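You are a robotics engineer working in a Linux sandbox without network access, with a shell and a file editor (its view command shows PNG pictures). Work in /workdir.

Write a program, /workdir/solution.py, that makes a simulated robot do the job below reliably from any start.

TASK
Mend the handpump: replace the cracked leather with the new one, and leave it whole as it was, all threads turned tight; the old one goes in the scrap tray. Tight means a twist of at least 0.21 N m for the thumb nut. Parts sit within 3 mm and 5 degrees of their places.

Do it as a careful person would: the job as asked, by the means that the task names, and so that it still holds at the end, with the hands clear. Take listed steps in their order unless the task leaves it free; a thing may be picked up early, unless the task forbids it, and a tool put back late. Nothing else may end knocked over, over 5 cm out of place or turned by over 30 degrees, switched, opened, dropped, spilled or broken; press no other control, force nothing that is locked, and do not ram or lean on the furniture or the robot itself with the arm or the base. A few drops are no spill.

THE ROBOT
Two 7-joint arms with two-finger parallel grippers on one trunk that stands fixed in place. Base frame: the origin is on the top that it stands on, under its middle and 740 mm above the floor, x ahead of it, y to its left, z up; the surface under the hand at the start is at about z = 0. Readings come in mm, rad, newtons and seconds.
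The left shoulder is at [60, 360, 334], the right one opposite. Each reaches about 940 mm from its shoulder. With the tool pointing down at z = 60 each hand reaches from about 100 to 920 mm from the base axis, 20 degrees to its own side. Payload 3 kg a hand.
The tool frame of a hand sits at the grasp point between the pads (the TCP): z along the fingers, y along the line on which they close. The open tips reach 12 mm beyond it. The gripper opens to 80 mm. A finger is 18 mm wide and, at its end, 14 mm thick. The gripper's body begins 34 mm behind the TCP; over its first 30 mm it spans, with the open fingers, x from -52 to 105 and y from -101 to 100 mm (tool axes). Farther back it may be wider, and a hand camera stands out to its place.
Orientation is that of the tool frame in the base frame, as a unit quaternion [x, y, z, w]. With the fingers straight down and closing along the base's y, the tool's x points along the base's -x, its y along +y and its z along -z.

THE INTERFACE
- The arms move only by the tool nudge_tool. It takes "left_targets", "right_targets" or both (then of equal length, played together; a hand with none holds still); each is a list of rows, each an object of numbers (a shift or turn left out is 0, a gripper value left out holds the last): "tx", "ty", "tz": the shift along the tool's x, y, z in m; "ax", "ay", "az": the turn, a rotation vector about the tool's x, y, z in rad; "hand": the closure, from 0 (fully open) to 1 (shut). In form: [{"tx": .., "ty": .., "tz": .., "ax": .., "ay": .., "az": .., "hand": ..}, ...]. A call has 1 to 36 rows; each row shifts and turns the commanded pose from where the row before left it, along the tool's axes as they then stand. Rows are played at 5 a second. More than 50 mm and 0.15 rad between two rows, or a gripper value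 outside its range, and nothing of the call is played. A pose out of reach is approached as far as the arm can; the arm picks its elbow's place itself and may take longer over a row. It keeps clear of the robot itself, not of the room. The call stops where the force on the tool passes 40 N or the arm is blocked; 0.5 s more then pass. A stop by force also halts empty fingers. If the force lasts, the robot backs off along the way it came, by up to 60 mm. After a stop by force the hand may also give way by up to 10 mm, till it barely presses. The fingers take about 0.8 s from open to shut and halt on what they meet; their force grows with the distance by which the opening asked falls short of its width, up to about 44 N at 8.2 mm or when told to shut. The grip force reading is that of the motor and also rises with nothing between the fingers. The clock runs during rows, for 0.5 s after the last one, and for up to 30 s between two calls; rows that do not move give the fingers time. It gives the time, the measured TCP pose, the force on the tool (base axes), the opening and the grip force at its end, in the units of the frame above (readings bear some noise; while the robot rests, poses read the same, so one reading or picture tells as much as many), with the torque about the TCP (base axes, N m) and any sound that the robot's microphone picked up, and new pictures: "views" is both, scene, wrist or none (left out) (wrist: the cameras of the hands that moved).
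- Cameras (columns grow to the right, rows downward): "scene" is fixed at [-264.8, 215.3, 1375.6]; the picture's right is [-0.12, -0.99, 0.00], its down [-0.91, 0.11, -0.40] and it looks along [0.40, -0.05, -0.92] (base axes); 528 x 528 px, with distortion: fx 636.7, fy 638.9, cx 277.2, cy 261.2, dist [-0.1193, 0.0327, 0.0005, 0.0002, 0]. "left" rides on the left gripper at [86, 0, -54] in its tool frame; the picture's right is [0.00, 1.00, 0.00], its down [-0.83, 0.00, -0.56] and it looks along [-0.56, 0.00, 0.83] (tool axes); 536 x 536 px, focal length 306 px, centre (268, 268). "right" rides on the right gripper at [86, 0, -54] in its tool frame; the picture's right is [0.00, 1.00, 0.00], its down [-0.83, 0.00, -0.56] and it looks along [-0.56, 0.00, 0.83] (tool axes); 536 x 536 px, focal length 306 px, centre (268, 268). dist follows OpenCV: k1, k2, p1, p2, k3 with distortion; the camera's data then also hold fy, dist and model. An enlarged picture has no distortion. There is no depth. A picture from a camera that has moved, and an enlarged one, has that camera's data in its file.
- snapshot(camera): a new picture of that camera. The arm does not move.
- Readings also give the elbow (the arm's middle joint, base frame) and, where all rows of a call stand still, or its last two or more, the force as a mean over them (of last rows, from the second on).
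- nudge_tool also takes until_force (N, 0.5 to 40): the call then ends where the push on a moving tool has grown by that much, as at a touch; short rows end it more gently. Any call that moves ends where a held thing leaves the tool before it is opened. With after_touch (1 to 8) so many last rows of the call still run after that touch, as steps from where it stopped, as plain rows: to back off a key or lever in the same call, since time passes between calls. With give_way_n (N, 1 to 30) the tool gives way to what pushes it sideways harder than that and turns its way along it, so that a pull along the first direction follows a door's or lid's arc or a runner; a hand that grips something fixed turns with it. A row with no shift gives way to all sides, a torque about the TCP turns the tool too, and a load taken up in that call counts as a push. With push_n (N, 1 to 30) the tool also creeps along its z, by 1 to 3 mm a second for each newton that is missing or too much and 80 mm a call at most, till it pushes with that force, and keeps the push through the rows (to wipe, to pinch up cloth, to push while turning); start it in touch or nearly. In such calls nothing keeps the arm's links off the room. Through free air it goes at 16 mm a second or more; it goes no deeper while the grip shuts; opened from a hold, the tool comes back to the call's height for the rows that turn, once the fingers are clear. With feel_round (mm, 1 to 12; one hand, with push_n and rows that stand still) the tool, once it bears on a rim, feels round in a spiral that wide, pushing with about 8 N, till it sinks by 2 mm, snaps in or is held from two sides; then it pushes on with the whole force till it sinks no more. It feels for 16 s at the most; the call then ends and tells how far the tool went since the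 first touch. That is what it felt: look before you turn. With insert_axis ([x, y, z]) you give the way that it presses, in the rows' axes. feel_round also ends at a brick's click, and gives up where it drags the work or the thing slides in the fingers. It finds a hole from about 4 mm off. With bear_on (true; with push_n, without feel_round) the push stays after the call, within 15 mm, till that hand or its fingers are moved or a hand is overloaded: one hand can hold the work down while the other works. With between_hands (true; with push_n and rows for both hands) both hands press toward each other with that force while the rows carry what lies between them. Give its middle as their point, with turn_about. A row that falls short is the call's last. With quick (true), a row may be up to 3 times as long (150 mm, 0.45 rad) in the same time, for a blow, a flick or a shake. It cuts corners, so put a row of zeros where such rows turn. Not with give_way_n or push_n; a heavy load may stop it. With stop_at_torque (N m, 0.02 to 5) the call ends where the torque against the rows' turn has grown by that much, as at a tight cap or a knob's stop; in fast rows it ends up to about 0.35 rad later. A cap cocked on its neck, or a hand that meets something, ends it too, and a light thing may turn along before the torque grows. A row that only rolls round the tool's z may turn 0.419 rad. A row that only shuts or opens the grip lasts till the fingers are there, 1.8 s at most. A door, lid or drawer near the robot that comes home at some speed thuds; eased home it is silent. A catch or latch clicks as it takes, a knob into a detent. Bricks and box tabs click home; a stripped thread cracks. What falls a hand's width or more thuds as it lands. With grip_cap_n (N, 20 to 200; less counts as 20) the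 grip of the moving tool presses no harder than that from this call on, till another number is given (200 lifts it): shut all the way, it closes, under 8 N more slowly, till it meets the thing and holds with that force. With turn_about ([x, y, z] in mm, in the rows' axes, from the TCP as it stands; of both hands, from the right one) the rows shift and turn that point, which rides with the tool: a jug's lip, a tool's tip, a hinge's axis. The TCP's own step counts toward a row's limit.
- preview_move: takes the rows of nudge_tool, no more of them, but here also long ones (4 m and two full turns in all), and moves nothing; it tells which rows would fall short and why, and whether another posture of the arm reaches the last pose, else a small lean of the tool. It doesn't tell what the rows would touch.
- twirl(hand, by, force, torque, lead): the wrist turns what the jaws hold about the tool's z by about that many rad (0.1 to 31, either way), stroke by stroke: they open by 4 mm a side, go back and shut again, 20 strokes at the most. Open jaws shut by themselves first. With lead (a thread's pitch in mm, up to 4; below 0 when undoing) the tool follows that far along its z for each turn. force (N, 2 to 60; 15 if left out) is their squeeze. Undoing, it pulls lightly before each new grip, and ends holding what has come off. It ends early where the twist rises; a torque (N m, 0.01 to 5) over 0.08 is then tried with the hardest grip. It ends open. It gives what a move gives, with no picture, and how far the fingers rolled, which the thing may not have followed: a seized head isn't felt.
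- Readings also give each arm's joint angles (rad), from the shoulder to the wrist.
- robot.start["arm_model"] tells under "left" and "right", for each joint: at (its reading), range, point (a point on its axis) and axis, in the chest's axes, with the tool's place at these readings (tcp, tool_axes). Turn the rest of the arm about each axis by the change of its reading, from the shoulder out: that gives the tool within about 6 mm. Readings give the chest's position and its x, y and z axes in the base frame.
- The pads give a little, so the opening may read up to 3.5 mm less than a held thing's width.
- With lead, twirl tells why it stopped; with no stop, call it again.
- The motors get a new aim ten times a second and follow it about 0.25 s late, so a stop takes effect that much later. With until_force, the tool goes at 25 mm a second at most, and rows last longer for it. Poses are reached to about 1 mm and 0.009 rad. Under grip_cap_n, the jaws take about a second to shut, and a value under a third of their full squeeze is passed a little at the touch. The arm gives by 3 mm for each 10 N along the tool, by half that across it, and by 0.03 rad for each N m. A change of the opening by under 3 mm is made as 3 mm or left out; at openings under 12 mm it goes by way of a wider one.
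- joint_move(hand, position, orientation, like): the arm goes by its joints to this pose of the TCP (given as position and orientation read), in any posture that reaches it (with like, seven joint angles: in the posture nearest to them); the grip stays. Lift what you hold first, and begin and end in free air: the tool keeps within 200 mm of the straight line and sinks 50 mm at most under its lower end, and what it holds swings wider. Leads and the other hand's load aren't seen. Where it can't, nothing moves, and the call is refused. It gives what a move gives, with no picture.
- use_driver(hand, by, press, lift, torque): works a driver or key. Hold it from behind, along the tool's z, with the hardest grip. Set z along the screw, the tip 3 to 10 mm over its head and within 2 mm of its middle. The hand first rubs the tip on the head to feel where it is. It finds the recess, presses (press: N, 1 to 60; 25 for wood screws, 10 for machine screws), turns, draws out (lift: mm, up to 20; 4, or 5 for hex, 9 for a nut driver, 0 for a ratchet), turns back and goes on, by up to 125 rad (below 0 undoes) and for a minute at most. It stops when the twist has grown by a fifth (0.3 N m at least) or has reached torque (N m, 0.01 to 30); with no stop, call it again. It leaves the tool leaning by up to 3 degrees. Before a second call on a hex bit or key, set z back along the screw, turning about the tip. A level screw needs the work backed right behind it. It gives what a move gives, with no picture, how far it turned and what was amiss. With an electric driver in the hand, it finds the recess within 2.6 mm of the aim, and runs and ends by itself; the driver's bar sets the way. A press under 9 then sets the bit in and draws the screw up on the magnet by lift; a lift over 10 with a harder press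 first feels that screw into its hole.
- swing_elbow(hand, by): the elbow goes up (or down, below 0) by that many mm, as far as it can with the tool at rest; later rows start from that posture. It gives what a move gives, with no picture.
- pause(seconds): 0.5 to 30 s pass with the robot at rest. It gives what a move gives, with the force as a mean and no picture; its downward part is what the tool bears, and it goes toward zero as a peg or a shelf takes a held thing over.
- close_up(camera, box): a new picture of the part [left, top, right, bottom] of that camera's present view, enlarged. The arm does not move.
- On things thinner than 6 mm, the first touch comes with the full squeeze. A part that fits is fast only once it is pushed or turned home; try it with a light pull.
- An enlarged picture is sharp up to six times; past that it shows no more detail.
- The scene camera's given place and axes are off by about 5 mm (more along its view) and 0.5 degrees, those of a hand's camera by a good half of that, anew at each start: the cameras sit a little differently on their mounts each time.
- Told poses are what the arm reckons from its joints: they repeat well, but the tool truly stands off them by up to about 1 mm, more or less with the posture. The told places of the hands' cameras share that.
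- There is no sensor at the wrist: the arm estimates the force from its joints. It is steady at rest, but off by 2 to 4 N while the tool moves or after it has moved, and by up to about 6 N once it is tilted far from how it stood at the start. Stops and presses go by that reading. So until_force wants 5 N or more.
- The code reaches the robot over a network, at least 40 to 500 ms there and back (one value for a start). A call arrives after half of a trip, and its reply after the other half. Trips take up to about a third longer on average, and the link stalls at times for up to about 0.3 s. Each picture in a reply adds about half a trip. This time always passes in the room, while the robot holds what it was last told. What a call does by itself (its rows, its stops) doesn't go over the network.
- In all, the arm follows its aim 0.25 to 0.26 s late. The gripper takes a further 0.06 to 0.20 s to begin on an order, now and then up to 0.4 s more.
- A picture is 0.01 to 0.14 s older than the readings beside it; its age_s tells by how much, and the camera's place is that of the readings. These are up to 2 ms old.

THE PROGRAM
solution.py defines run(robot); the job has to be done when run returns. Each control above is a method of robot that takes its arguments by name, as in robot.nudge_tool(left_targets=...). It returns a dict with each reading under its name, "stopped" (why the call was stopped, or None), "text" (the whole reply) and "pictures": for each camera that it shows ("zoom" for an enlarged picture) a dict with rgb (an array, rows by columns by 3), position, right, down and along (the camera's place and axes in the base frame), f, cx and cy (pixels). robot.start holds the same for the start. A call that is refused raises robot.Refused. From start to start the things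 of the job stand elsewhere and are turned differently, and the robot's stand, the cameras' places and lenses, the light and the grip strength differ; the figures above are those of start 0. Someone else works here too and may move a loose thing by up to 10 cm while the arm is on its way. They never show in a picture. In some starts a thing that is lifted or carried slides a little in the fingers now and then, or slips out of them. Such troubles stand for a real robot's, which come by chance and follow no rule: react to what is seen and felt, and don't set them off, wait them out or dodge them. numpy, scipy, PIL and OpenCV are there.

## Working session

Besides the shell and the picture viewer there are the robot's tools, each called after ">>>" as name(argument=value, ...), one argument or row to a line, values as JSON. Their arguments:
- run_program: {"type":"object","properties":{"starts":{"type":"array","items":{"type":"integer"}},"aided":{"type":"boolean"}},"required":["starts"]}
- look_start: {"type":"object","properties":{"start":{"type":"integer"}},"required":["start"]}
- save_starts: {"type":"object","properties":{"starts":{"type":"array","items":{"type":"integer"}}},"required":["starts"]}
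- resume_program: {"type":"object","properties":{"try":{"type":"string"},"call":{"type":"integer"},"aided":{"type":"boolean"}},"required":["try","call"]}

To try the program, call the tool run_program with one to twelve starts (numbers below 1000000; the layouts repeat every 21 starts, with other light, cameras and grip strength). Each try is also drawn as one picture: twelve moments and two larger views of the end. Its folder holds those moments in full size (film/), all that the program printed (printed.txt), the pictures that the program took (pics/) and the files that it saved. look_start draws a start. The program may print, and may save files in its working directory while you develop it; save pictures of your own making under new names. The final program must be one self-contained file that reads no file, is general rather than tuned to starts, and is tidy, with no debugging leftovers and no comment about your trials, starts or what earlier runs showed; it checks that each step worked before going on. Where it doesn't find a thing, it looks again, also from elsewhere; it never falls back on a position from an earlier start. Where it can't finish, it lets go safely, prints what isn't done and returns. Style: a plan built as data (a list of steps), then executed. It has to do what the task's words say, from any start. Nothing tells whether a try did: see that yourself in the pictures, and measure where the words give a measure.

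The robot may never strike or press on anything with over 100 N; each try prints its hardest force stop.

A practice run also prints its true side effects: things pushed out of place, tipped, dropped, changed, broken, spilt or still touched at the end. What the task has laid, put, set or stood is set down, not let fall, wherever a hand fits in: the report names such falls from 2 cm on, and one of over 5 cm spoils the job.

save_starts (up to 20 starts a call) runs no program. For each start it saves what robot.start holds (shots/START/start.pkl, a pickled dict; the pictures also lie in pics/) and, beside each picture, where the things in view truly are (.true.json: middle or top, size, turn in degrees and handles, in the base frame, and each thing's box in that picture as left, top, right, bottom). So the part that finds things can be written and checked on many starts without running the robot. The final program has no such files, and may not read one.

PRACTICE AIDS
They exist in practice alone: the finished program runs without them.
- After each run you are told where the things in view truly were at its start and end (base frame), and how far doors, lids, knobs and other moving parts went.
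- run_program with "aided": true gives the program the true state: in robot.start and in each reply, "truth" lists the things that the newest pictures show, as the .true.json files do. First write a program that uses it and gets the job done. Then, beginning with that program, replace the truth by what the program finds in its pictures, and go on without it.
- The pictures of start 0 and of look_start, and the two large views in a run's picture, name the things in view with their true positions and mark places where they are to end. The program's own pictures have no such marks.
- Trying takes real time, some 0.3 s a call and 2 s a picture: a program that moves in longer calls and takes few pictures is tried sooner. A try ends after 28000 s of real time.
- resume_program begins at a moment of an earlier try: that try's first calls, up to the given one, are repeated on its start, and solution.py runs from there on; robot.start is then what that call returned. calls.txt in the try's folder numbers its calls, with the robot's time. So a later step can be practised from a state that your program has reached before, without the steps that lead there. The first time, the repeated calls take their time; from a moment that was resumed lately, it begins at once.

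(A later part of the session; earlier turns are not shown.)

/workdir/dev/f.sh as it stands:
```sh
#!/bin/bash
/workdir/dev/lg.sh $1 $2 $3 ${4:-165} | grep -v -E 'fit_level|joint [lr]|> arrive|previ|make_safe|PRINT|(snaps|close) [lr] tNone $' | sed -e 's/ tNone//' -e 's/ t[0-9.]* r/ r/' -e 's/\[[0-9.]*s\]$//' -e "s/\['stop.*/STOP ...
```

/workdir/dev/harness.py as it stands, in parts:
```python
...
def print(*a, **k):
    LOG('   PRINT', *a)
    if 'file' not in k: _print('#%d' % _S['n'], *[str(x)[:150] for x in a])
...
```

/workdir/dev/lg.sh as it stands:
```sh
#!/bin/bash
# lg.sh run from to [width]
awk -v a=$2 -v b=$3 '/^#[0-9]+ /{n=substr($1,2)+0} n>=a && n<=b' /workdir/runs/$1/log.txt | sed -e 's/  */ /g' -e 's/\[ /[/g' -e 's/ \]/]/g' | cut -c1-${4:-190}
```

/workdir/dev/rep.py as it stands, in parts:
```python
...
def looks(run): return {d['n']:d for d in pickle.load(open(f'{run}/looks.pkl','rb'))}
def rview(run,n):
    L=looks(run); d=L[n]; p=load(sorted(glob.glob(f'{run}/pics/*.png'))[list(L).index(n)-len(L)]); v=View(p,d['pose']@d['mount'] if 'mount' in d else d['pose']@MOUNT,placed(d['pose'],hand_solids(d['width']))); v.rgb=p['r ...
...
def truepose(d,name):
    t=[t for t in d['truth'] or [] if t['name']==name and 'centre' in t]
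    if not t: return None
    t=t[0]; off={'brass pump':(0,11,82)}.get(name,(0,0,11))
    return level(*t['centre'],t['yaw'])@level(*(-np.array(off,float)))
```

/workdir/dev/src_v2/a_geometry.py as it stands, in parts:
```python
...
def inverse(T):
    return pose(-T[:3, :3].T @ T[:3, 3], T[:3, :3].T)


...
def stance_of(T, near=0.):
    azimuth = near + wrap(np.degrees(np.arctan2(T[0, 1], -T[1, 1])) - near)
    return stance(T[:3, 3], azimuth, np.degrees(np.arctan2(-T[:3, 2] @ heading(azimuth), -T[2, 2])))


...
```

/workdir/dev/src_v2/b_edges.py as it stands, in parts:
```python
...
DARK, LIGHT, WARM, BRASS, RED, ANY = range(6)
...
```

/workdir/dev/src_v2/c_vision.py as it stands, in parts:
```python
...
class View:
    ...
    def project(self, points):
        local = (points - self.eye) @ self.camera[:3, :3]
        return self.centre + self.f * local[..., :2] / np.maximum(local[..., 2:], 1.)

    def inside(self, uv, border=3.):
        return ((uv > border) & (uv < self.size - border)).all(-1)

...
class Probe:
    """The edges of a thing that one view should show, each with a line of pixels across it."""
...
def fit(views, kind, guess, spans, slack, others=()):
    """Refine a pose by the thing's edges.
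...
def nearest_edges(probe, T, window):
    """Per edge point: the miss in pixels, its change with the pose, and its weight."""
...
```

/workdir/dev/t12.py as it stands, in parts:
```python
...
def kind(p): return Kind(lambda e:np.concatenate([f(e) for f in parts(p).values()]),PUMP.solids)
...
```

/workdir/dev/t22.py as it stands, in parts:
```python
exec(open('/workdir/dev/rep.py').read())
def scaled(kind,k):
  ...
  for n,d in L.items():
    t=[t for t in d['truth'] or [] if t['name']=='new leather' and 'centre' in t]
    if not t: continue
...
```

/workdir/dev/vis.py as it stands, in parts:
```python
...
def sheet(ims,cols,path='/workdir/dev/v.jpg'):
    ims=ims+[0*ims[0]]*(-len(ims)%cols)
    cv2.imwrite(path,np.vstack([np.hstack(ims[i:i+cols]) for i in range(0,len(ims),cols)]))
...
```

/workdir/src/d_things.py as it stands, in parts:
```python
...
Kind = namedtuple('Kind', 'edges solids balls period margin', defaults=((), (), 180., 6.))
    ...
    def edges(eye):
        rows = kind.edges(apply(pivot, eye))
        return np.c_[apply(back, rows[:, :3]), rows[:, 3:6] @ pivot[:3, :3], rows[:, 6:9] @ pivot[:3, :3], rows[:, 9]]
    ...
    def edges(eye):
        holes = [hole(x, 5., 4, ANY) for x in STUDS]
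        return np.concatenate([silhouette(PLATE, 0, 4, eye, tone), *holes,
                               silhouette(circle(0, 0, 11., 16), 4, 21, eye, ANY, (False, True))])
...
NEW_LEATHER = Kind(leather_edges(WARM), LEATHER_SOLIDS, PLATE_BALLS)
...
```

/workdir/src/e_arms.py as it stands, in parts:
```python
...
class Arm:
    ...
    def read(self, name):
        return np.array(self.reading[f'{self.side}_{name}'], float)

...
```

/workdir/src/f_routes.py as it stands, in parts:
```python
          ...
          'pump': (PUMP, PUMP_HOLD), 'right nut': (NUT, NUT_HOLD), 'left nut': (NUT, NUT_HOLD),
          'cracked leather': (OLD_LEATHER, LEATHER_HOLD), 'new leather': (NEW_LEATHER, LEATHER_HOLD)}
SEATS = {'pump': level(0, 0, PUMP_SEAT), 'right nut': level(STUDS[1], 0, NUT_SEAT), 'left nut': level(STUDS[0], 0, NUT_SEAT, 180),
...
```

View /workdir/dev/v.jpg

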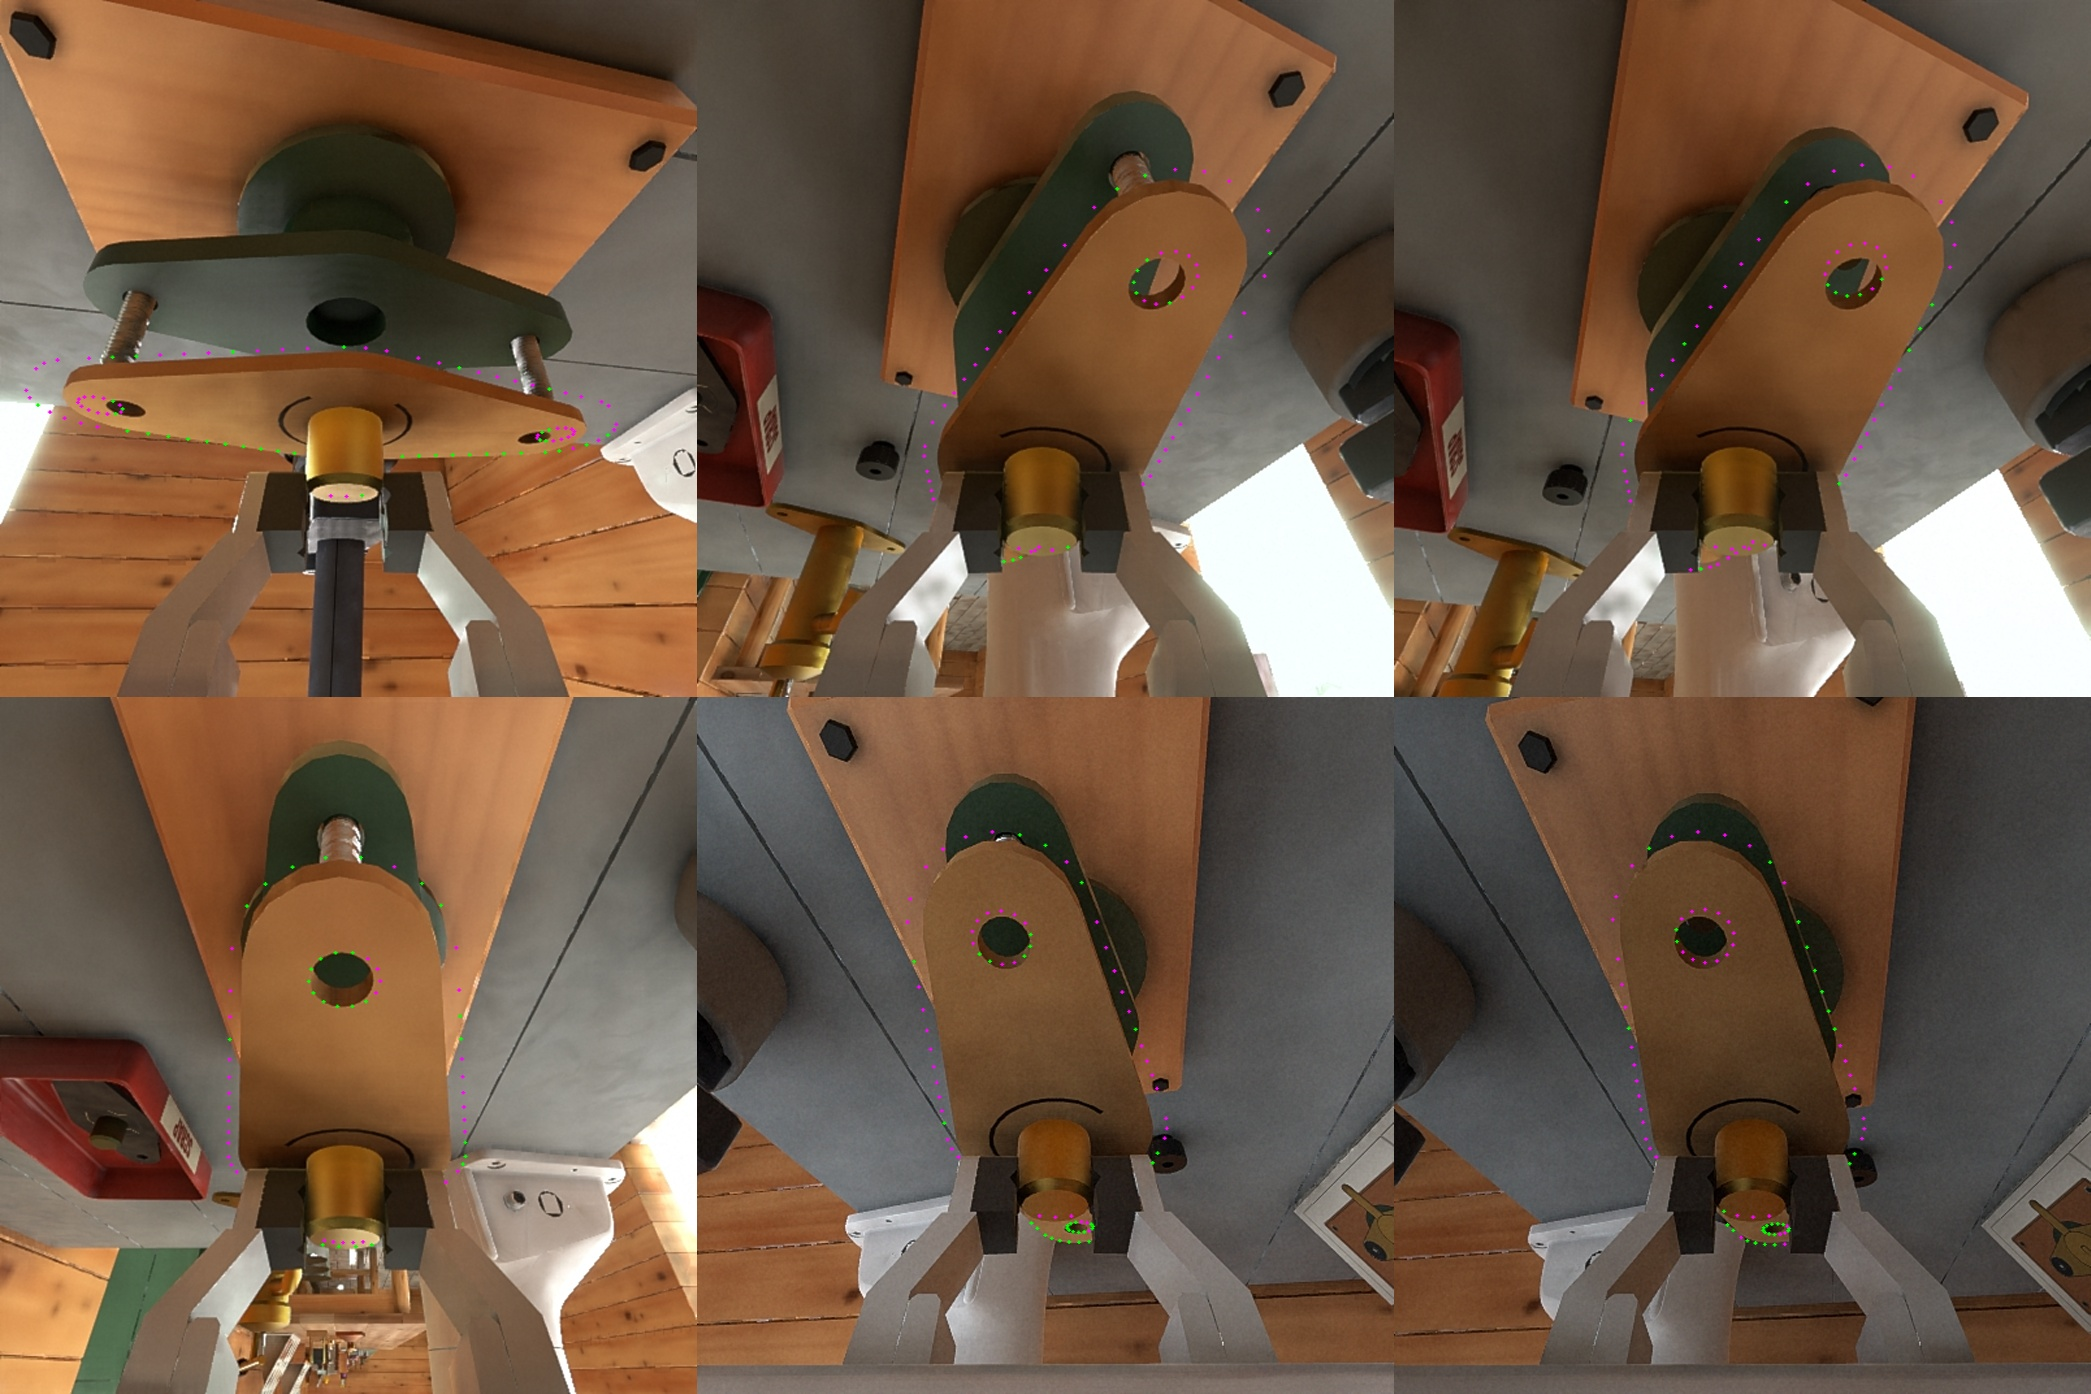

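```bash
cd /workdir && cat > dev/t23.py <<'E'
exec(open('/workdir/dev/rep.py').read())
def squashed(kind,d,k,b=1.):
    M=np.eye(3)*b+(k-b)*np.outer(d,d); Mi=np.linalg.inv(M); c=np.array([0,0,11.])
    def e(eye):
        r=kind.edges(Mi@(eye-c)+c).copy(); r[:,:3]=(r[:,:3]-c)@M+c; r[:,9]=ANY; return r
    return Kind(e,[s._replace(swell=-2.) for s in kind.solids])
import os
for run in sorted(glob.glob('runs/023_start*')):
  L=looks(run); last=None;cnt=0
  for n,d in L.items():
   for name in ('new leather','cracked leather'):
    T=truepose(d,name)
    if T is None or d['width']>25 or np.linalg.norm(d['pose'][:3,3]-T[:3,3])>35: continue
    key=(name,round(d['width']*3),round(stance_of(d['pose'])[3]/10))
    if key==last: continue
    last=key
    v=rview(run,n); dd=T[:3,:3].T@d['pose'][:3,1]; res=[]
    for k in np.arange(.84,1.011,.015):
        for b in (1.,1.025,1.05):
            f=fit([v],squashed(NEW_LEATHER,dd,k,b),T,(0,0,0,0,0,0),(1,1,1,2,2,1)); f=fit([v],squashed(NEW_LEATHER,dd,k,b),f.pose,(0,0,0,0,0,0),(1,1,1,2,2,1))
            pr=Probe(v,squashed(NEW_LEATHER,dd,k,b),f.pose,[]); m,_,w=nearest_edges(pr,f.pose,.3)
            res.append((np.sum((w>0)*np.exp(-(m/1.2)**2))/len(m),k,b,f))
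    s,k,b,f=max(res,key=lambda r:r[0]); D=inverse(T)@f.pose
    print(run[-7:],n,name[:3],'w%.1f k%.3f b%.3f w/k %.1f s%.2f share %.2f n %d'%(d['width'],k,b,d['width']/k,s,f.share,f.count),D[:3,3],'along %.2f'%abs(dd[0]))
E
OMP_NUM_THREADS=1 timeout 500 python3 dev/t23.py
```

```text
_start1 291 cra w21.4 k0.990 b1.000 w/k 21.6 s0.81 share 0.97 n 67 [-0.47  0.32  0.29] along 0.88
_start1 391 new w19.1 k0.885 b1.000 w/k 21.6 s0.71 share 0.88 n 58 [-1.   -0.37  0.65] along 0.64
_start1 407 new w18.7 k0.840 b1.025 w/k 22.3 s0.44 share 0.59 n 39 [0.42 0.73 1.5 ] along 0.63
_start1 414 new w19.1 k0.930 b1.000 w/k 20.5 s0.75 share 0.92 n 60 [-2.23 -1.59 -2.18] along 0.64
_start1 421 new w18.7 k0.840 b1.000 w/k 22.3 s0.56 share 0.70 n 45 [-0.54  0.15  0.17] along 0.63
_start1 428 new w19.1 k0.855 b1.000 w/k 22.3 s0.55 share 0.69 n 44 [-0.35 -0.15 -0.67] along 0.66
_start1 435 new w19.1 k0.870 b1.000 w/k 22.0 s0.76 share 0.98 n 64 [-0.21  0.16  0.51] along 0.65
_start1 474 new w18.7 k0.915 b1.000 w/k 20.4 s0.71 share 0.86 n 69 [-0.37 -0.3  -1.03] along 0.00
start15 238 cra w20.8 k1.005 b1.000 w/k 20.7 s0.79 share 0.89 n 57 [-1.21 -0.25  0.15] along 0.35
start15 264 new w18.9 k0.915 b1.000 w/k 20.7 s0.65 share 0.80 n 61 [-0.94 -0.55 -1.04] along 0.00
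start16 247 cra w18.4 k0.900 b1.000 w/k 20.4 s0.75 share 0.86 n 68 [ 1.52  0.38 -1.48] along 0.01
start16 273 new w18.4 k0.900 b1.000 w/k 20.4 s0.82 share 0.87 n 66 [ 1.05 -0.49  0.07] along 0.00
start16 297 new w18.4 k0.900 b1.000 w/k 20.4 s0.59 share 0.74 n 56 [-0.59 -0.09 -0.42] along 0.01
start16 356 new w18.4 k0.900 b1.000 w/k 20.4 s0.65 share 0.74 n 56 [-1.53 -1.11 -1.16] along 0.02
start16 380 new w18.6 k0.900 b1.000 w/k 20.7 s0.63 share 0.72 n 55 [-1.32 -0.44  0.18] along 0.17
start16 439 new w18.6 k0.900 b1.000 w/k 20.7 s0.65 share 0.78 n 59 [-1.66 -1.03  0.12] along 0.17
start16 467 new w18.6 k0.885 b1.000 w/k 21.0 s0.83 share 0.95 n 52 [ 1.06  1.04 -0.47] along 0.51
start16 497 new w18.6 k0.900 b1.050 w/k 20.7 s0.80 share 0.89 n 49 [-0.32  0.62 -3.66] along 0.49
start16 511 new w18.4 k0.885 b1.000 w/k 20.8 s0.70 share 0.77 n 44 [-0.05  0.51 -1.31] along 0.48
start18 219 cra w18.8 k0.915 b1.000 w/k 20.5 s0.73 share 0.84 n 67 [-2.19 -0.58 -1.88] along 0.01
start18 262 new w18.3 k0.855 b1.000 w/k 21.4 s0.76 share 0.91 n 90 [-0.26  2.66  2.33] along 0.99
start18 376 new w18.8 k0.915 b1.000 w/k 20.5 s0.78 share 0.86 n 54 [-1.79 -1.03 -0.83] along 0.33
start18 427 new w18.9 k0.915 b1.000 w/k 20.7 s0.74 share 0.90 n 61 [-2.11 -0.8  -1.24] along 0.37
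start18 463 new w18.8 k0.900 b1.000 w/k 20.9 s0.66 share 0.75 n 57 [-0.92  0.53 -0.63] along 0.00
start18 522 new w18.8 k0.900 b1.000 w/k 20.9 s0.74 share 0.83 n 63 [-1.78  0.07 -0.29] along 0.00
start19 234 cra w18.9 k0.915 b1.000 w/k 20.7 s0.71 share 0.85 n 61 [-0.96 -0.89 -1.81] along 0.18
start19 301 new w18.9 k0.900 b1.000 w/k 21.0 s0.60 share 0.74 n 57 [ 0.8  -0.07 -0.42] along 0.00
_start2 222 cra w18.4 k0.930 b1.025 w/k 19.8 s0.73 share 0.86 n 69 [ 2.28  0.04 -2.66] along 0.01
_start2 249 new w18.4 k0.900 b1.000 w/k 20.4 s0.79 share 0.93 n 71 [ 1.16 -0.74 -0.29] along 0.17
_start9 206 cra w18.5 k0.900 b1.000 w/k 20.6 s0.73 share 0.82 n 64 [-1.79  0.29 -1.57] along 0.01
_start9 231 new w18.5 k0.900 b1.000 w/k 20.6 s0.71 share 0.84 n 68 [-1.65  0.31 -1.45] along 0.08
```

```bash
cd /workdir
for s in 0 1 2 5 6 9 13 15 16 17 18 19; do echo "--- $s"; grep -E '^#' runs/023_start$s/printed.txt | cut -c1-130 | head -14; done; grep -h -i -E "thud|sound|left the tool|slip" runs/023_start*/log.txt runs/014*/log.txt | cut -c1-60,120-330
```

```text
--- 0
#107 the right arm did not arrive: stopped (right hand): the force on the tool passed its limit at 40 N (the readings are from aft
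#129 lay the right nut aside: the right arm did not arrive: stopped (right hand): the force on the tool passed its limit at 44 N (
#185 the left arm did not arrive: stopped (left hand): the force on the tool passed its limit at 40 N (the readings are from after
#214 the left arm did not arrive: stopped (left hand): the force on the tool passed its limit at 40 N (the readings are from after
#219 the right arm did not arrive: stopped (right hand): the force on the tool passed its limit at 40 N (the readings are from aft
#224 the left arm did not arrive: stopped (left hand): the force on the tool passed its limit at 40 N (the readings are from after
#232 lift off the pump: the pump is not where it was
#251 lift off the pump: the pump is not where it was
#267 the left arm did not arrive: stopped (left hand): the force on the tool passed its limit at 40 N (the readings are from after
#272 the right arm did not arrive: stopped (right hand): the force on the tool passed its limit at 40 N (the readings are from aft
#277 the left arm did not arrive: stopped (left hand): the force on the tool passed its limit at 40 N (the readings are from after
#284 lift off the pump: the pump is not where it was
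#301 lift off the pump: the pump is not where it was
#318 lift off the pump: the pump is not where it was
--- 1
#118 the right arm did not arrive: None
#229 put the cracked leather in the scrap tray: the cracked leather does not come free
#250 put the cracked leather in the scrap tray: the cracked leather does not come free
#269 put the cracked leather in the scrap tray: the cracked leather does not come free
#304 the left arm did not arrive: None
#367 lay the new leather on the base: neither arm has a way to carry the new leather
#448 lay the new leather on the base: the new leather does not go over the studs
#636 the left arm did not arrive: stopped (left hand): the force on the tool passed its limit at 40 N (the readings are from after
#642 the right arm did not arrive: stopped (right hand): the force on the tool passed its limit at 40 N (the readings are from aft
#770 Done. Twist in N m: left nut 0.35, right nut 0.49
--- 2
#177 joint_move was refused: it found no way there; nothing moved
#315 put the left nut on: the right arm did not arrive: None
#520 Done. Twist in N m: left nut 0.38, right nut 0.39
--- 5
#94 lay the right nut aside: the left arm stopped: stopped in row 11 (left hand): the held thing left the tool; the commanded pose
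#137 lay the right nut aside: the right nut is not to be seen
#252 joint_move was refused: it found no way there; nothing moved
#261 joint_move was refused: it found no way there; nothing moved
#268 joint_move was refused: it found no way there; nothing moved
#270 lift off the pump: the left arm did not arrive: None
#294 the right arm did not arrive: stopped (right hand): the force on the tool passed its limit at 40 N (the readings are from aft
#421 lay the new leather on the base: the new leather does not go over the studs
#505 lay the new leather on the base: the new leather does not go over the studs
#526 lay the new leather on the base: the new leather is not where it was
#551 the left arm did not arrive: stopped (left hand): the force on the tool passed its limit at 40 N (the readings are from after
#562 lay the new leather on the base: the left arm stopped: stopped in row 1 (left hand): the force on the tool passed its limit a
#585 lay the new leather on the base: the left arm stopped: stopped in row 5 (left hand): the held thing left the tool; the comman
#593 Not done: lay the new leather on the base; put the pump back; put the left nut on; turn the left nut tight; put the right nut
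--- 6
#202 joint_move was refused: it found no way there; nothing moved
#256 put the cracked leather in the scrap tray: the cracked leather does not come free
#274 put the cracked leather in the scrap tray: the cracked leather does not come free
#301 put the cracked leather in the scrap tray: the cracked leather does not come free
#319 put the cracked leather in the scrap tray: the cracked leather does not come free
#337 put the cracked leather in the scrap tray: the cracked leather does not come free
#344 Not done: put the cracked leather in the scrap tray; lay the new leather on the base; put the pump back; put the left nut on;
--- 9
#325 put the pump back: the pump does not go over the studs
#407 put the pump back: the pump does not go over the studs
#489 put the pump back: the pump does not go over the studs
#561 joint_move was refused: it found no way there; nothing moved
#572 put the pump back: the fingers met something on the way to the pump
#581 Not done: put the pump back; put the left nut on; turn the left nut tight; put the right nut on; turn the right nut tight
--- 13
#41 undo the right nut: the left arm stopped: stopped in row 9 (left hand): the force on the tool passed its limit at 40 N (the re
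#117 undo the left nut: neither arm has a way to turn the left nut
#119 undo the left nut: neither arm has a way to turn the left nut
#121 undo the left nut: neither arm has a way to turn the left nut
#123 undo the left nut: neither arm has a way to turn the left nut
#125 undo the left nut: neither arm has a way to turn the left nut
#127 Not done: undo the left nut; lay the left nut aside; lift off the pump; put the cracked leather in the scrap tray; lay the ne
--- 15
#96 lay the right nut aside: joint_move was refused: it found no way there; nothing moved
#342 joint_move was refused: it found no way there; nothing moved
#382 there is no clear path for the arm
#414 the right arm did not arrive: None
#700 Done. Twist in N m: left nut 0.37, right nut 0.45
--- 16
#78 the left arm did not arrive: None
#354 lay the new leather on the base: the new leather does not go over the studs
#437 lay the new leather on the base: the new leather does not go over the studs
#453 the left arm did not arrive: None
#524 lay the new leather on the base: the new leather does not go over the studs
#524 there is no way to a free spot for the new leather
#524 there is no way to a free spot for the new leather
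#860 Done. Twist in N m: left nut 0.51, right nut 0.34
--- 17
#30 undo the right nut: neither arm has a way to turn the right nut
#32 undo the right nut: neither arm has a way to turn the right nut
#34 undo the right nut: neither arm has a way to turn the right nut
#36 undo the right nut: neither arm has a way to turn the right nut
#38 undo the right nut: neither arm has a way to turn the right nut
#40 Not done: undo the right nut; lay the right nut aside; undo the left nut; lay the left nut aside; lift off the pump; put the c
--- 18
#71 undo the right nut: the left arm did not arrive: None
#181 joint_move was refused: it found no way there; nothing moved
#237 lay the new leather on the base: the new leather is not where it was
#319 lay the new leather on the base: the new leather does not go over the studs
#337 joint_move was refused: it found no way there; nothing moved
#349 lay the new leather on the base: the right arm stopped: stopped in row 4 (right hand): the held thing left the tool; the comm
#433 lay the new leather on the base: the new leather does not go over the studs
#520 lay the new leather on the base: the new leather does not go over the studs
#538 Not done: lay the new leather on the base; put the pump back; put the left nut on; turn the left nut tight; put the right nut
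--- 19
#258 lay the new leather on the base: the left arm stopped: out of reach
#285 the right arm did not arrive: None
#610 put the right nut on: the right nut does not come free
#756 Done. Twist in N m: left nut 0.35, right nut 0.36
#349 nudge r t808.5 r27 [ 261.2  -291.5    79.1  -119.75  -3 Tz0.18 w0.0 g27 ['stopped in row 4 (right hand): the held thing left the tool; the commanded pose is now the measured one']
   PRINT lay the new leather on the base: the right arm stop tool; the commanded pose is now the measured one
#94 nudge l t296.4 r21 [ 162.   -164.4   113.1   -34.06   25-0.10 w0.0 g32 ['heard: thud', 'stopped in row 11 (left hand): the held thing left the tool; the commanded pose is now the measured one']
   PRINT lay the right nut aside: the left arm stopped: stope commanded pose is now the measured one
#585 nudge l t1311.4 r25 [487.4   16.3   72.9   49.06 -11.864 w0.0 g32 ['stops so far: 3, the hardest at 40 N', 'stopped in row 5 (left hand): the held thing left the tool; the commanded pose is now the measured one']
   PRINT lay the new leather on the base: the left arm stoppool; the commanded pose is now the measured one
#59 nudge l t249.6 r22 [ 299.5  -120.     42.3   -45.08   24 w0.0 g32 ['stopped in row 22 (left hand): the held thing left the tool; the commanded pose is now the measured one']
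   !! carry left right nut (7.4 0.0 15.9 y16.5 t155.0) . . -held thing left the tool; the commanded pose is now the measured one
<run_path>.Trouble: the left arm stopped: stopped in row 22 se is now the measured one
#140 nudge r t520.9 r21 [185.9  -17.6  198.6   14.82  -0.01].02 w0.0 g36 ['stopped in row 6 (right hand): the held thing left the tool; the commanded pose is now the measured one']
   !! carry right cracked leather (0.3 0.3 17.8 y105.0 t179.nd): the held thing left the tool; the commanded pose is now the measured one
<run_path>.Trouble: the right arm stopped: stopped in row 6 ose is now the measured one
#60 nudge l t225.4 r20 [ 205.4  -124.4   104.6   -74.89   25 w0.0 g33 ['heard: thud', 'stopped in row 16 (left hand): the held thing left the tool; the commanded pose is now the measured one']
   !! carry left right nut (7.4 -0.0 15.9 y16.5 t155.0) . .  held thing left the tool; the commanded pose is now the measured one
<run_path>.Trouble: the left arm stopped: stopped in row 16 se is now the measured one
```

```bash
cd /workdir && dev/f.sh 023_start5 84 112 210; echo; dev/f.sh 023_start18 340 362 210; echo;  dev/f.sh 023_start5 578 596 210
```

```text
 > start_route right nut (135.8 -82.2 86.5 y-89.8 t0.0) . -> left End[135.82 -82.16 104. -79.8 25.] End[180. -210. 17.5 10. 25.] 
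 > examine . right nut (135.8 -82.2 86.5 y-89.8 t0.0) -> (135.5 -80.1 86.5 y-89.8 t0.0) share 0.95 n 62 
#89 nudge l r1 [140.2 -105. 153.7 -79.94 25.17] e[0.27 0.04 -0.15] lag-0.14 F[-0.9 0.5 0.8] Tz-0.14 w40.0 g0 
#90 nudge l r11 [135.5 -82.4 103.7 -79.94 25.17] e[-0.32 -0.24 -0.3] lag-0.14 F[0.4 0.4 -0.1] Tz-0.07 w40.0 g0 
 > reach_for left right nut (135.8 -82.2 86.5 y-89.8 t0.0) [135.82 -82.16 104. -79.8 25.] -> (7.2 -0.4 15.6 y10.9 t154.8) 
#91 nudge l r2 [135.6 -82.5 104. -79.94 25.17] e[-0.22 -0.34 -0.] lag-0.14 F[0.8 0.4 0.] Tz-0.10 w26.2 g43 
#92 nudge l r6 [135.4 -82.1 120.4 -79.94 25.17] e[-0.41 0.03 0.38] lag-0.14 F[-1.1 1.9 -0.9] Tz-0.13 w26.2 g43 
#93 nudge l r1 [135.4 -82.1 120.2 -79.94 25.17] e[-0.41 0.03 0.18] lag-0.14 F[-1.1 1.8 -0.9] Tz-0.13 w26.2 g43 
#94 nudge l r21 [162. -164.4 113.1 -34.06 25.22] e[-18.06 45.61 62.58] lag-44.06 F[-0.4 2.2 -0.3] Tz-0.10 w0.0 g32 ['heard: thud', 'stopped in row 11 (left hand): the held thing left the tool; the comman
#95 nudge l r2 [162.1 -164.4 113. -34.06 25.22] e[0.1 0. -0.1] lag0.00 F[-0.4 2.2 -0.6] Tz-0.11 w40.0 g0 
#96 nudge l r5 [186.7 -180.9 176.7 -34.06 25.22] e[-0.02 0.18 0.27] lag0.00 F[-0.8 1.3 -1.5] Tz-0.20 w40.0 g0 
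=== step 2 () after call 96
 > examine . right nut (599.2 46.4 -0.0 y0.0 t0.0) -> (594.5 47.6 -0.0 y0.0 t0.0) share 0.23 n 15 
 > seek right nut . . -> False 
 > examine . right nut (0.8 -187.1 0.0 y-0.0 t0.0) -> (3.2 -186.0 0.0 y-0.0 t0.0) share 0.23 n 12 
 > seek right nut . . -> False 
 > examine . right nut (20.8 -131.3 0.0 y-0.0 t0.0) -> (21.0 -131.8 0.0 y-0.0 t0.0) share 0.38 n 25 

 > start_route new leather (185.7 30.2 70.0 y-89.7 t0.0) . -> right End[270.37 -330.78 19.2 -120. -38.] End[185.73 30.18 89.2 -119.7 -38.] 
 > examine . new leather (270.4 -330.8 0.0 y-90.0 t0.0) -> (271.8 -330.5 0.0 y-84.3 t0.0) share 0.97 n 101 
#344 nudge r r1 [285.6 -299.6 62.6 -114.36 -38.1] e[-0.1 0.03 0.03] lag-0.07 F[-0.7 -0.6 1.9] Tz0.23 w43.8 g0 
#345 nudge r r11 [271.5 -330.5 19.5 -114.51 -38.09] e[-0.27 -0.01 0.28] lag-0.22 F[-1.1 -0.4 1.5] Tz0.31 w43.8 g0 
 > reach_for right new leather (270.4 -330.8 0.0 y-90.0 t0.0) [270.37 -330.78 19.2 -120. -38.] -> (-12.1 -0.3 15.3 y-36.5 t141.9) 
#346 nudge r r2 [271.4 -330.5 19.5 -114.4 -37.97] e[-0.37 -0.01 0.28] lag-0.11 F[-1.1 -0.3 1.4] Tz0.31 w18.9 g38 
#347 nudge r r9 [271.4 -330.8 46.1 -114.42 -38.06] e[-0.38 -0.34 -0.13] lag-0.13 F[1.1 -0.1 -0.3] Tz0.03 w18.9 g38 
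#348 nudge r r1 [269.8 -330.4 52.2 -119.75 -38.04] e[-0.53 0.37 -0.05] lag0.25 F[1.4 -1.2 0.1] Tz0.05 w18.9 g38 
#349 nudge r r27 [261.2 -291.5 79.1 -119.75 -38.04] e[75.51 -321.7 -52.08] lag-0.05 F[1.1 0.4 -0.3] Tz0.18 w0.0 g27 STOP
#350 nudge r r2 [261.1 -291.4 79. -119.75 -38.04] e[-0.1 0.1 -0.1] lag0.00 F[1. 0.3 -0.5] Tz0.18 w43.5 g0 
#351 nudge r r5 [282.3 -253.6 134.1 -119.65 -38.02] e[-0.27 0.43 -0.13] lag0.09 F[-0.8 -2. 1.3] Tz0.06 w43.5 g0 
=== step 7 () after call 351
#354 snaps l new lea[267 -325 11] y-92 t0 
 > examine . new leather (266.0 -329.7 0.0 y88.2 t0.0) -> (269.4 -325.0 -0.0 y-91.7 t0.0) share 0.99 n 104 
 > examine . new leather (188.8 32.9 70.0 y-93.9 t0.0) -> (188.7 26.6 70.0 y-89.4 t0.0) share 0.54 n 49 
 > seek new leather . . -> True 
=== step 7 ('new leather',) after call 359
#362 nudge l r1 [297.6 301.8 473.4 -179.98 -30.93] e[-0.15 0.05 0.35] lag-0.16 F[-0.3 -0.9 -1.4] Tz-0.02 w44.4 g0 

 > start_route new leather (135.9 -20.0 70.0 y-90.1 t0.0) . -> left End[538.87 22.54 19.2 44.58 -12.] End[135.92 -20. 89.2 79.9 -12.] 
 > examine . new leather (538.9 22.5 0.0 y-125.4 t0.0) -> (538.9 23.0 0.0 y-125.6 t0.0) share 0.94 n 97 
#580 nudge l r1 [531.2 14.4 72.8 44.66 -12.] e[0.46 -0.55 -0.16] lag0.22 F[-1.2 0. 0.1] Tz-0.19 w43.8 g0 STOP
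#581 nudge l r11 [539.5 22.7 19.3 44.66 -12.] e[0.6 -0.25 0.13] lag0.22 F[-1.1 -0.1 -0.7] Tz-0.12 w43.8 g0 STOP
 > reach_for left new leather (538.9 22.5 0.0 y-125.4 t0.0) [538.87 22.54 19.2 44.58 -12.] -> (-4.2 -0.7 18.8 y170.0 t168.0) 
#582 nudge l r2 [539.5 22.9 19.4 44.65 -11.96] e[0.6 -0.05 0.23] lag0.20 F[-1.8 0.5 0.6] Tz-0.11 w18.9 g43 STOP
#583 nudge l r9 [539.4 22.3 46.1 44.67 -11.9] e[0.51 -0.64 -0.05] lag0.22 F[-1.3 2.5 -2.1] Tz-0.25 w18.9 g42 STOP
#584 nudge l r1 [539.4 22.5 52.4 44.66 -12.] e[0.49 -0.04 0.17] lag0.09 F[0.6 1.2 -1.7] Tz-0.28 w18.9 g43 STOP
#585 nudge l r25 [487.4 16.3 72.9 49.06 -11.86] e[351.51 36.32 -58.32] lag-30.84 F[-1.2 -1.2 0.8] Tz0.04 w0.0 g32 STOP
#586 nudge l r2 [487.4 16.3 72.7 49.07 -11.76] e[0. 0. -0.2] lag0.00 F[-1.3 -1.3 0.9] Tz0.01 w44.5 g0 STOP
#587 nudge l r5 [477.7 5.9 141.5 49.07 -11.91] e[-0.27 0.47 0.1] lag0.01 F[0.7 0.3 0.8] Tz-0.20 w44.5 g0 STOP
=== step 7 () after call 587
 > examine . new leather (511.8 17.7 -0.0 y61.1 t0.0) -> (511.5 18.0 -0.0 y-119.2 t0.0) share 0.86 n 78 
 > seek new leather . . -> True 
```

```bash
cd /workdir && grep -n -o -E "^#[0-9]+ (snaps|close) . tNone.*thumb.*" runs/023_start5/log.txt | sed -n 1,14p | cut -c1-200; for r in 014_start0 014_start1 014_start2 014_start3 014_start4 014_start9; do echo $r; grep -c "left the tool" runs/$r/log.txt; tail -3 runs/$r/log.txt | cut -c1-200; ls runs/$r | tr '\n' ' '; done; cat runs/014_start0/printed.txt | tail -5 | cut -c1-300;  dev/f.sh 023_start5 112 165 170 | grep -v nudge
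```

```text
7:#6 snaps l tNone new lea[-2 -198 11] y-107 t0 brass p[147 -20 156] y-90 t0 thumb n[136 42 89] y-90 t0 thumb n[136 -82 89] y-90 t0 cracked[136 -20 81] y-90 t0 pump le[427 -310 133] y-81 t0 
154:#74 snaps l tNone thumb n[136 -82 97] y-80 t0 
014_start0
3
    raise Trouble(f'the {self.side} arm stopped: {why}')
<run_path>.Trouble: the left arm stopped: stopped in row 22 (left hand): the held thing left the tool; the commanded pose is now the measured one

calls.txt film film.png log.txt looks.pkl pics printed.txt solution.py state_0_0.pkl state_1_23.pkl 014_start1
0
    raise Trouble(f'the {name} does not come free')
<run_path>.Trouble: the cracked leather does not come free

calls.txt film film.png log.txt looks.pkl pics printed.txt solution.py state_0_0.pkl state_1_23.pkl state_2_77.pkl state_3_124.pkl state_4_143.pkl 014_start2
3
    raise Trouble(f'the {self.side} arm stopped: {why}')
<run_path>.Trouble: the right arm stopped: stopped in row 6 (right hand): the held thing left the tool; the commanded pose is now the measured one

calls.txt film film.png log.txt looks.pkl pics printed.txt solution.py state_0_0.pkl state_1_23.pkl state_2_68.pkl state_3_113.pkl state_4_131.pkl 014_start3
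3
    raise Trouble(f'the {self.side} arm stopped: {why}')
<run_path>.Trouble: the left arm stopped: stopped in row 16 (left hand): the held thing left the tool; the commanded pose is now the measured one

calls.txt film film.png log.txt looks.pkl pics printed.txt solution.py state_0_0.pkl state_1_23.pkl 014_start4
0
    raise Trouble(f'the {self.side} arm stopped: {why}')
<run_path>.Trouble: the left arm stopped: out of reach

calls.txt film film.png log.txt looks.pkl pics printed.txt solution.py state_0_0.pkl state_1_24.pkl 014_start9
0
    raise Trouble(f'the {name} did not come to rest')
<run_path>.Trouble: the pump did not come to rest

calls.txt film film.png log.txt looks.pkl pics printed.txt solution.py state_0_0.pkl state_1_26.pkl state_2_75.pkl state_3_122.pkl     ~~~~~~^^^^^^^^^^^^^^^^^^^^^^^^^^^^^^^^^^^^^^^^^^^^^^^^^^^^^^^^^^^^^^^^^^^^^^^^^^
  File "solution.py", line 801, in go
    raise Trouble(f'the {self.side} arm stopped: {why}')
<run_path>.Trouble: the left arm stopped: stopped in row 22 (left hand): the held thing left the tool; the commanded pose is now the measured one

 > examine . right nut (20.8 -131.3 0.0 y-0.0 t0.0) -> (21.0 -131.8 0.0 y-0.0 t0.0) share 0.38 n 25 
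 > examine . right nut (264.8 -245.0 -0.0 y-0.0 t0.0) -> (264.5 -243.4 -0.0 y-0.0 t0.0) share 0.55 n 36 
 > seek right nut . . -> False 
 > seek right nut . . -> False 
 > seek right nut . . -> False 
 > examine . right nut (5.3 -191.3 0.0 y-0.0 t0.0) -> (5.1 -192.8 0.0 y-0.0 t0.0) share 0.37 n 19 
 > seek right nut . . -> False 
 > examine . right nut (24.6 -134.6 0.0 y-0.0 t0.0) -> (24.1 -134.0 0.0 y-0.0 t0.0) share 0.34 n 22 
 > examine . right nut (0.0 -263.9 0.0 y-0.0 t0.0) -> (-6.0 -265.6 0.0 y-0.0 t0.0) share 0.11 n 3 
 > seek right nut . . -> False 
 > examine . right nut (481.4 -79.6 -0.0 y-0.0 t0.0) -> (480.4 -79.9 -0.0 y-0.0 t0.0) share 0.31 n 4 
 > seek right nut . . -> False 
 > examine . right nut (568.3 -92.8 -0.0 y-0.0 t0.0) -> (564.8 -95.7 -0.0 y-0.0 t0.0) share 0.25 n 11 
 > seek right nut . . -> False 
 > look_around right nut -> False 
=== step 2 () after call 137
 > examine . right nut (596.0 36.7 0.0 y-0.0 t0.0) -> (594.8 42.2 0.0 y-0.0 t0.0) share 0.26 n 17 
 > seek right nut . . -> False 
 > examine . right nut (-0.3 -187.5 0.0 y-0.0 t0.0) -> (1.7 -186.3 0.0 y-0.0 t0.0) share 0.25 n 13 
 > seek right nut . . -> False 
 > seek right nut . . -> False 
 > seek right nut . . -> False 
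 > seek right nut . . -> False 
 > examine . right nut (591.4 -121.7 -0.0 y-0.0 t0.0) -> (592.8 -123.4 -0.0 y-0.0 t0.0) share 0.23 n 11 
 > seek right nut . . -> False 
 > examine . right nut (24.2 -133.8 0.0 y-0.0 t0.0) -> (24.0 -133.5 0.0 y-0.0 t0.0) share 0.32 n 21 
 > examine . right nut (0.3 -263.1 0.0 y-0.0 t0.0) -> (0.7 -263.7 0.0 y-0.0 t0.0) share 0.14 n 5 
 > seek right nut . . -> False 
```

```bash
cd /workdir && cat > dev/t24.py <<'E'
exec(open('/workdir/dev/rep.py').read())
run='runs/023_start5'; L=looks(run); last=None
for n,d in L.items():
    if 94<n<200:
        t=[(t['centre'],t['size'],t['yaw'],t.get('tilt')) for t in d['truth'] or [] if t['name']=='thumb nut' and 'centre' in t]
        if t!=last: print(n,d['side'],t)
        last=t
ns=[n for n in L if n>96][:2]
ims=[cv2.resize(rview(run,n).rgb[...,::-1].copy(),(800,800)) for n in ns]
sheet(ims,2)
E
OMP_NUM_THREADS=1 python3 dev/t24.py; grep -v '^#' runs/023_start5/printed.txt | cut -c1-400 | head; dev/f.sh 023_start5 165 190 170 | grep -v nudge
```

```text
103 left []
 > examine . right nut (479.5 -78.1 -0.0 y-0.0 t0.0) -> (477.5 -79.4 -0.0 y-0.0 t0.0) share 0.00 n 0 
 > seek right nut . . -> False 
 > examine . right nut (269.3 -249.0 -0.0 y0.0 t0.0) -> (269.5 -249.5 -0.0 y-0.0 t0.0) share 0.66 n 43 
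 > examine . right nut (535.9 15.7 0.0 y0.0 t0.0) -> (537.4 21.9 0.0 y0.0 t0.0) share 0.12 n 3 
 > examine . right nut (548.1 -10.8 0.0 y-0.0 t0.0) -> (543.2 -5.8 0.0 y-0.0 t0.0) share 0.23 n 7 
 > seek right nut . . -> True 
 > look_around right nut -> True 
=== step 3 ('left nut',) after call 173
 > examine . left nut (135.4 41.8 79.0 y90.2 t0.0) -> (136.0 40.5 79.0 y90.2 t0.0) share 0.91 n 59 
 > reach_for right left nut (135.4 41.8 79.0 y90.2 t0.0) [135.39 41.84 96.5 72.2 25.] -> (7.7 0.2 16.1 y-19.9 t154.9) 
 > feel_centre right left nut 40.0 -> [136.03 42.16 96.5 72.2 25.] 
 > reach_nut left nut -> right [136.03 42.16 96.5 72.2 25.] 40.0 
```

View /workdir/dev/v.jpg

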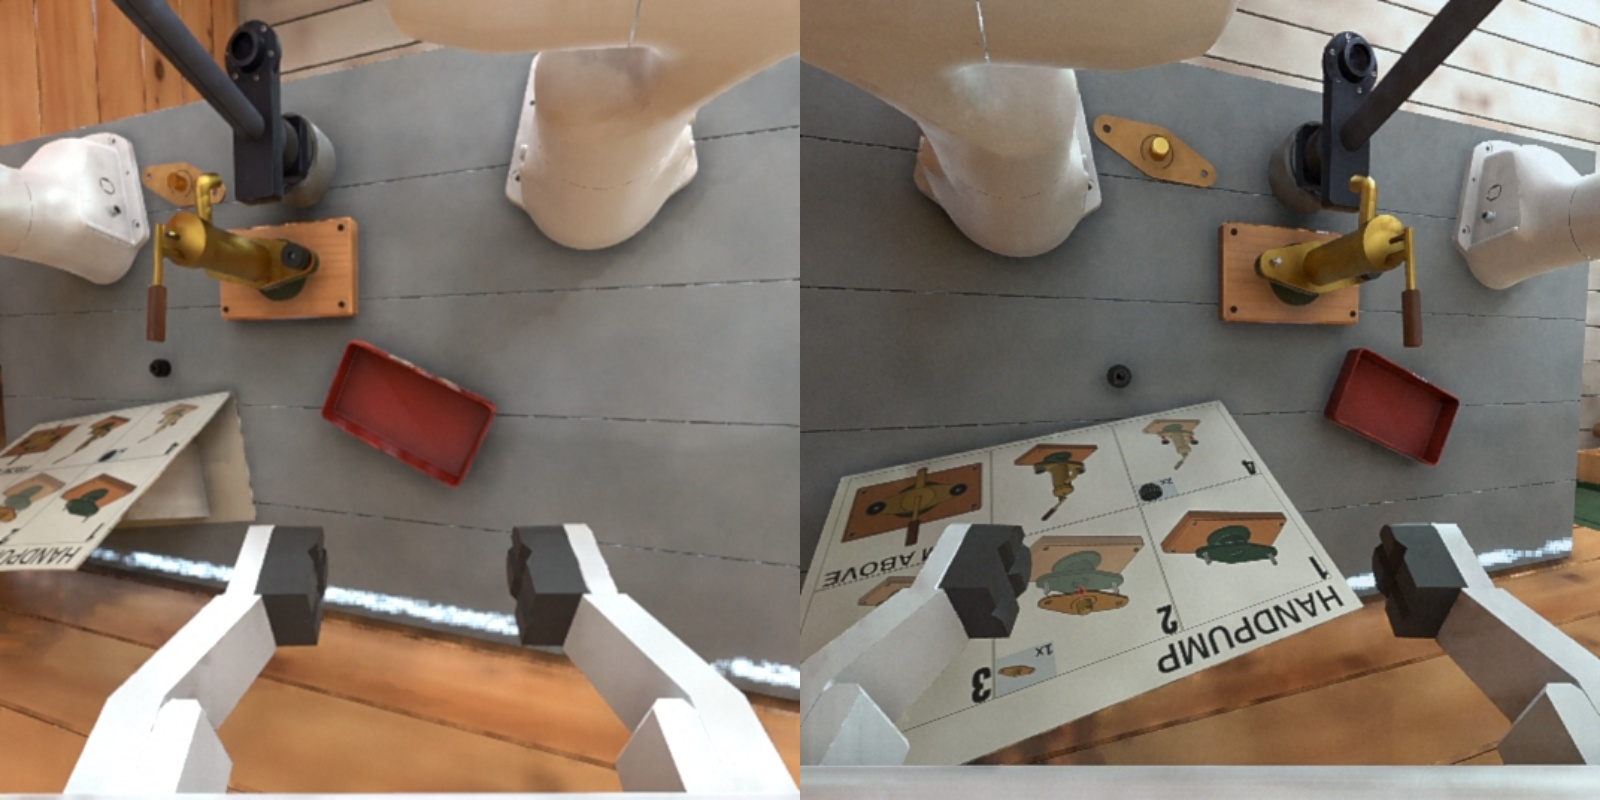

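```bash
cd /workdir && grep -n -E "^#1(6[0-9]|70|1[0-9]) close" runs/023_start5/log.txt | cut -c1-40 | tr '\n' ' '; cat > dev/t24.py <<'E'
exec(open('/workdir/dev/rep.py').read())
run='runs/023_start5'; L=looks(run); ims=[]
for n,d in L.items():
    if 94<n<175:
        v=rview(run,n); uv=v.project(np.array([268,-247,10.]))
        if v.f>600 and v.inside(uv,60): ims.append(cv2.resize(v.rgb[...,::-1].copy(),(500,500))); print(n)
import os
for r in ('014_start0','014_start3','014_start2'):
    fs=sorted(glob.glob(f'runs/{r}/film/*')); print(len(fs),fs[-2:])
    ims.append(cv2.resize(cv2.imread(fs[-1]),(500,500)))
sheet(ims,3)
E
OMP_NUM_THREADS=1 python3 dev/t24.py; cat runs/014_start3/printed.txt | head -20 | cut -c1-300
```

```text
243:#112 close l tNone   246:#113 close l tNone   382:#161 close r tNone   385:#162 close r tNone   398:#166 close r tNone   412:#170 close r tNone   113
170
12 ['runs/014_start0/film/10_235s.png', 'runs/014_start0/film/11_250s.png']
12 ['runs/014_start3/film/10_206s.png', 'runs/014_start3/film/11_225s.png']
12 ['runs/014_start2/film/10_417s.png', 'runs/014_start2/film/11_521s.png']
.py", line 1393, in g
    r = f(self, *a, **k)
  File "solution.py", line 1148, in carry
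    arm.go([source.lifted, source.over, goal.over, goal.lifted], step=18., swing=6.)
    ~~~~~~^^^^^^^^^^^^^^^^^^^^^^^^^^^^^^^^^^^^^^^^^^^^^^^^^^^^^^^^^^^^^^^^^^^^^^^^^^
  File "solution.py", line 801, in go
    raise Trouble(f'the {self.side} arm stopped: {why}')
<run_path>.Trouble: the left arm stopped: stopped in row 16 (left hand): the held thing left the tool; the commanded pose is now the measured one
```

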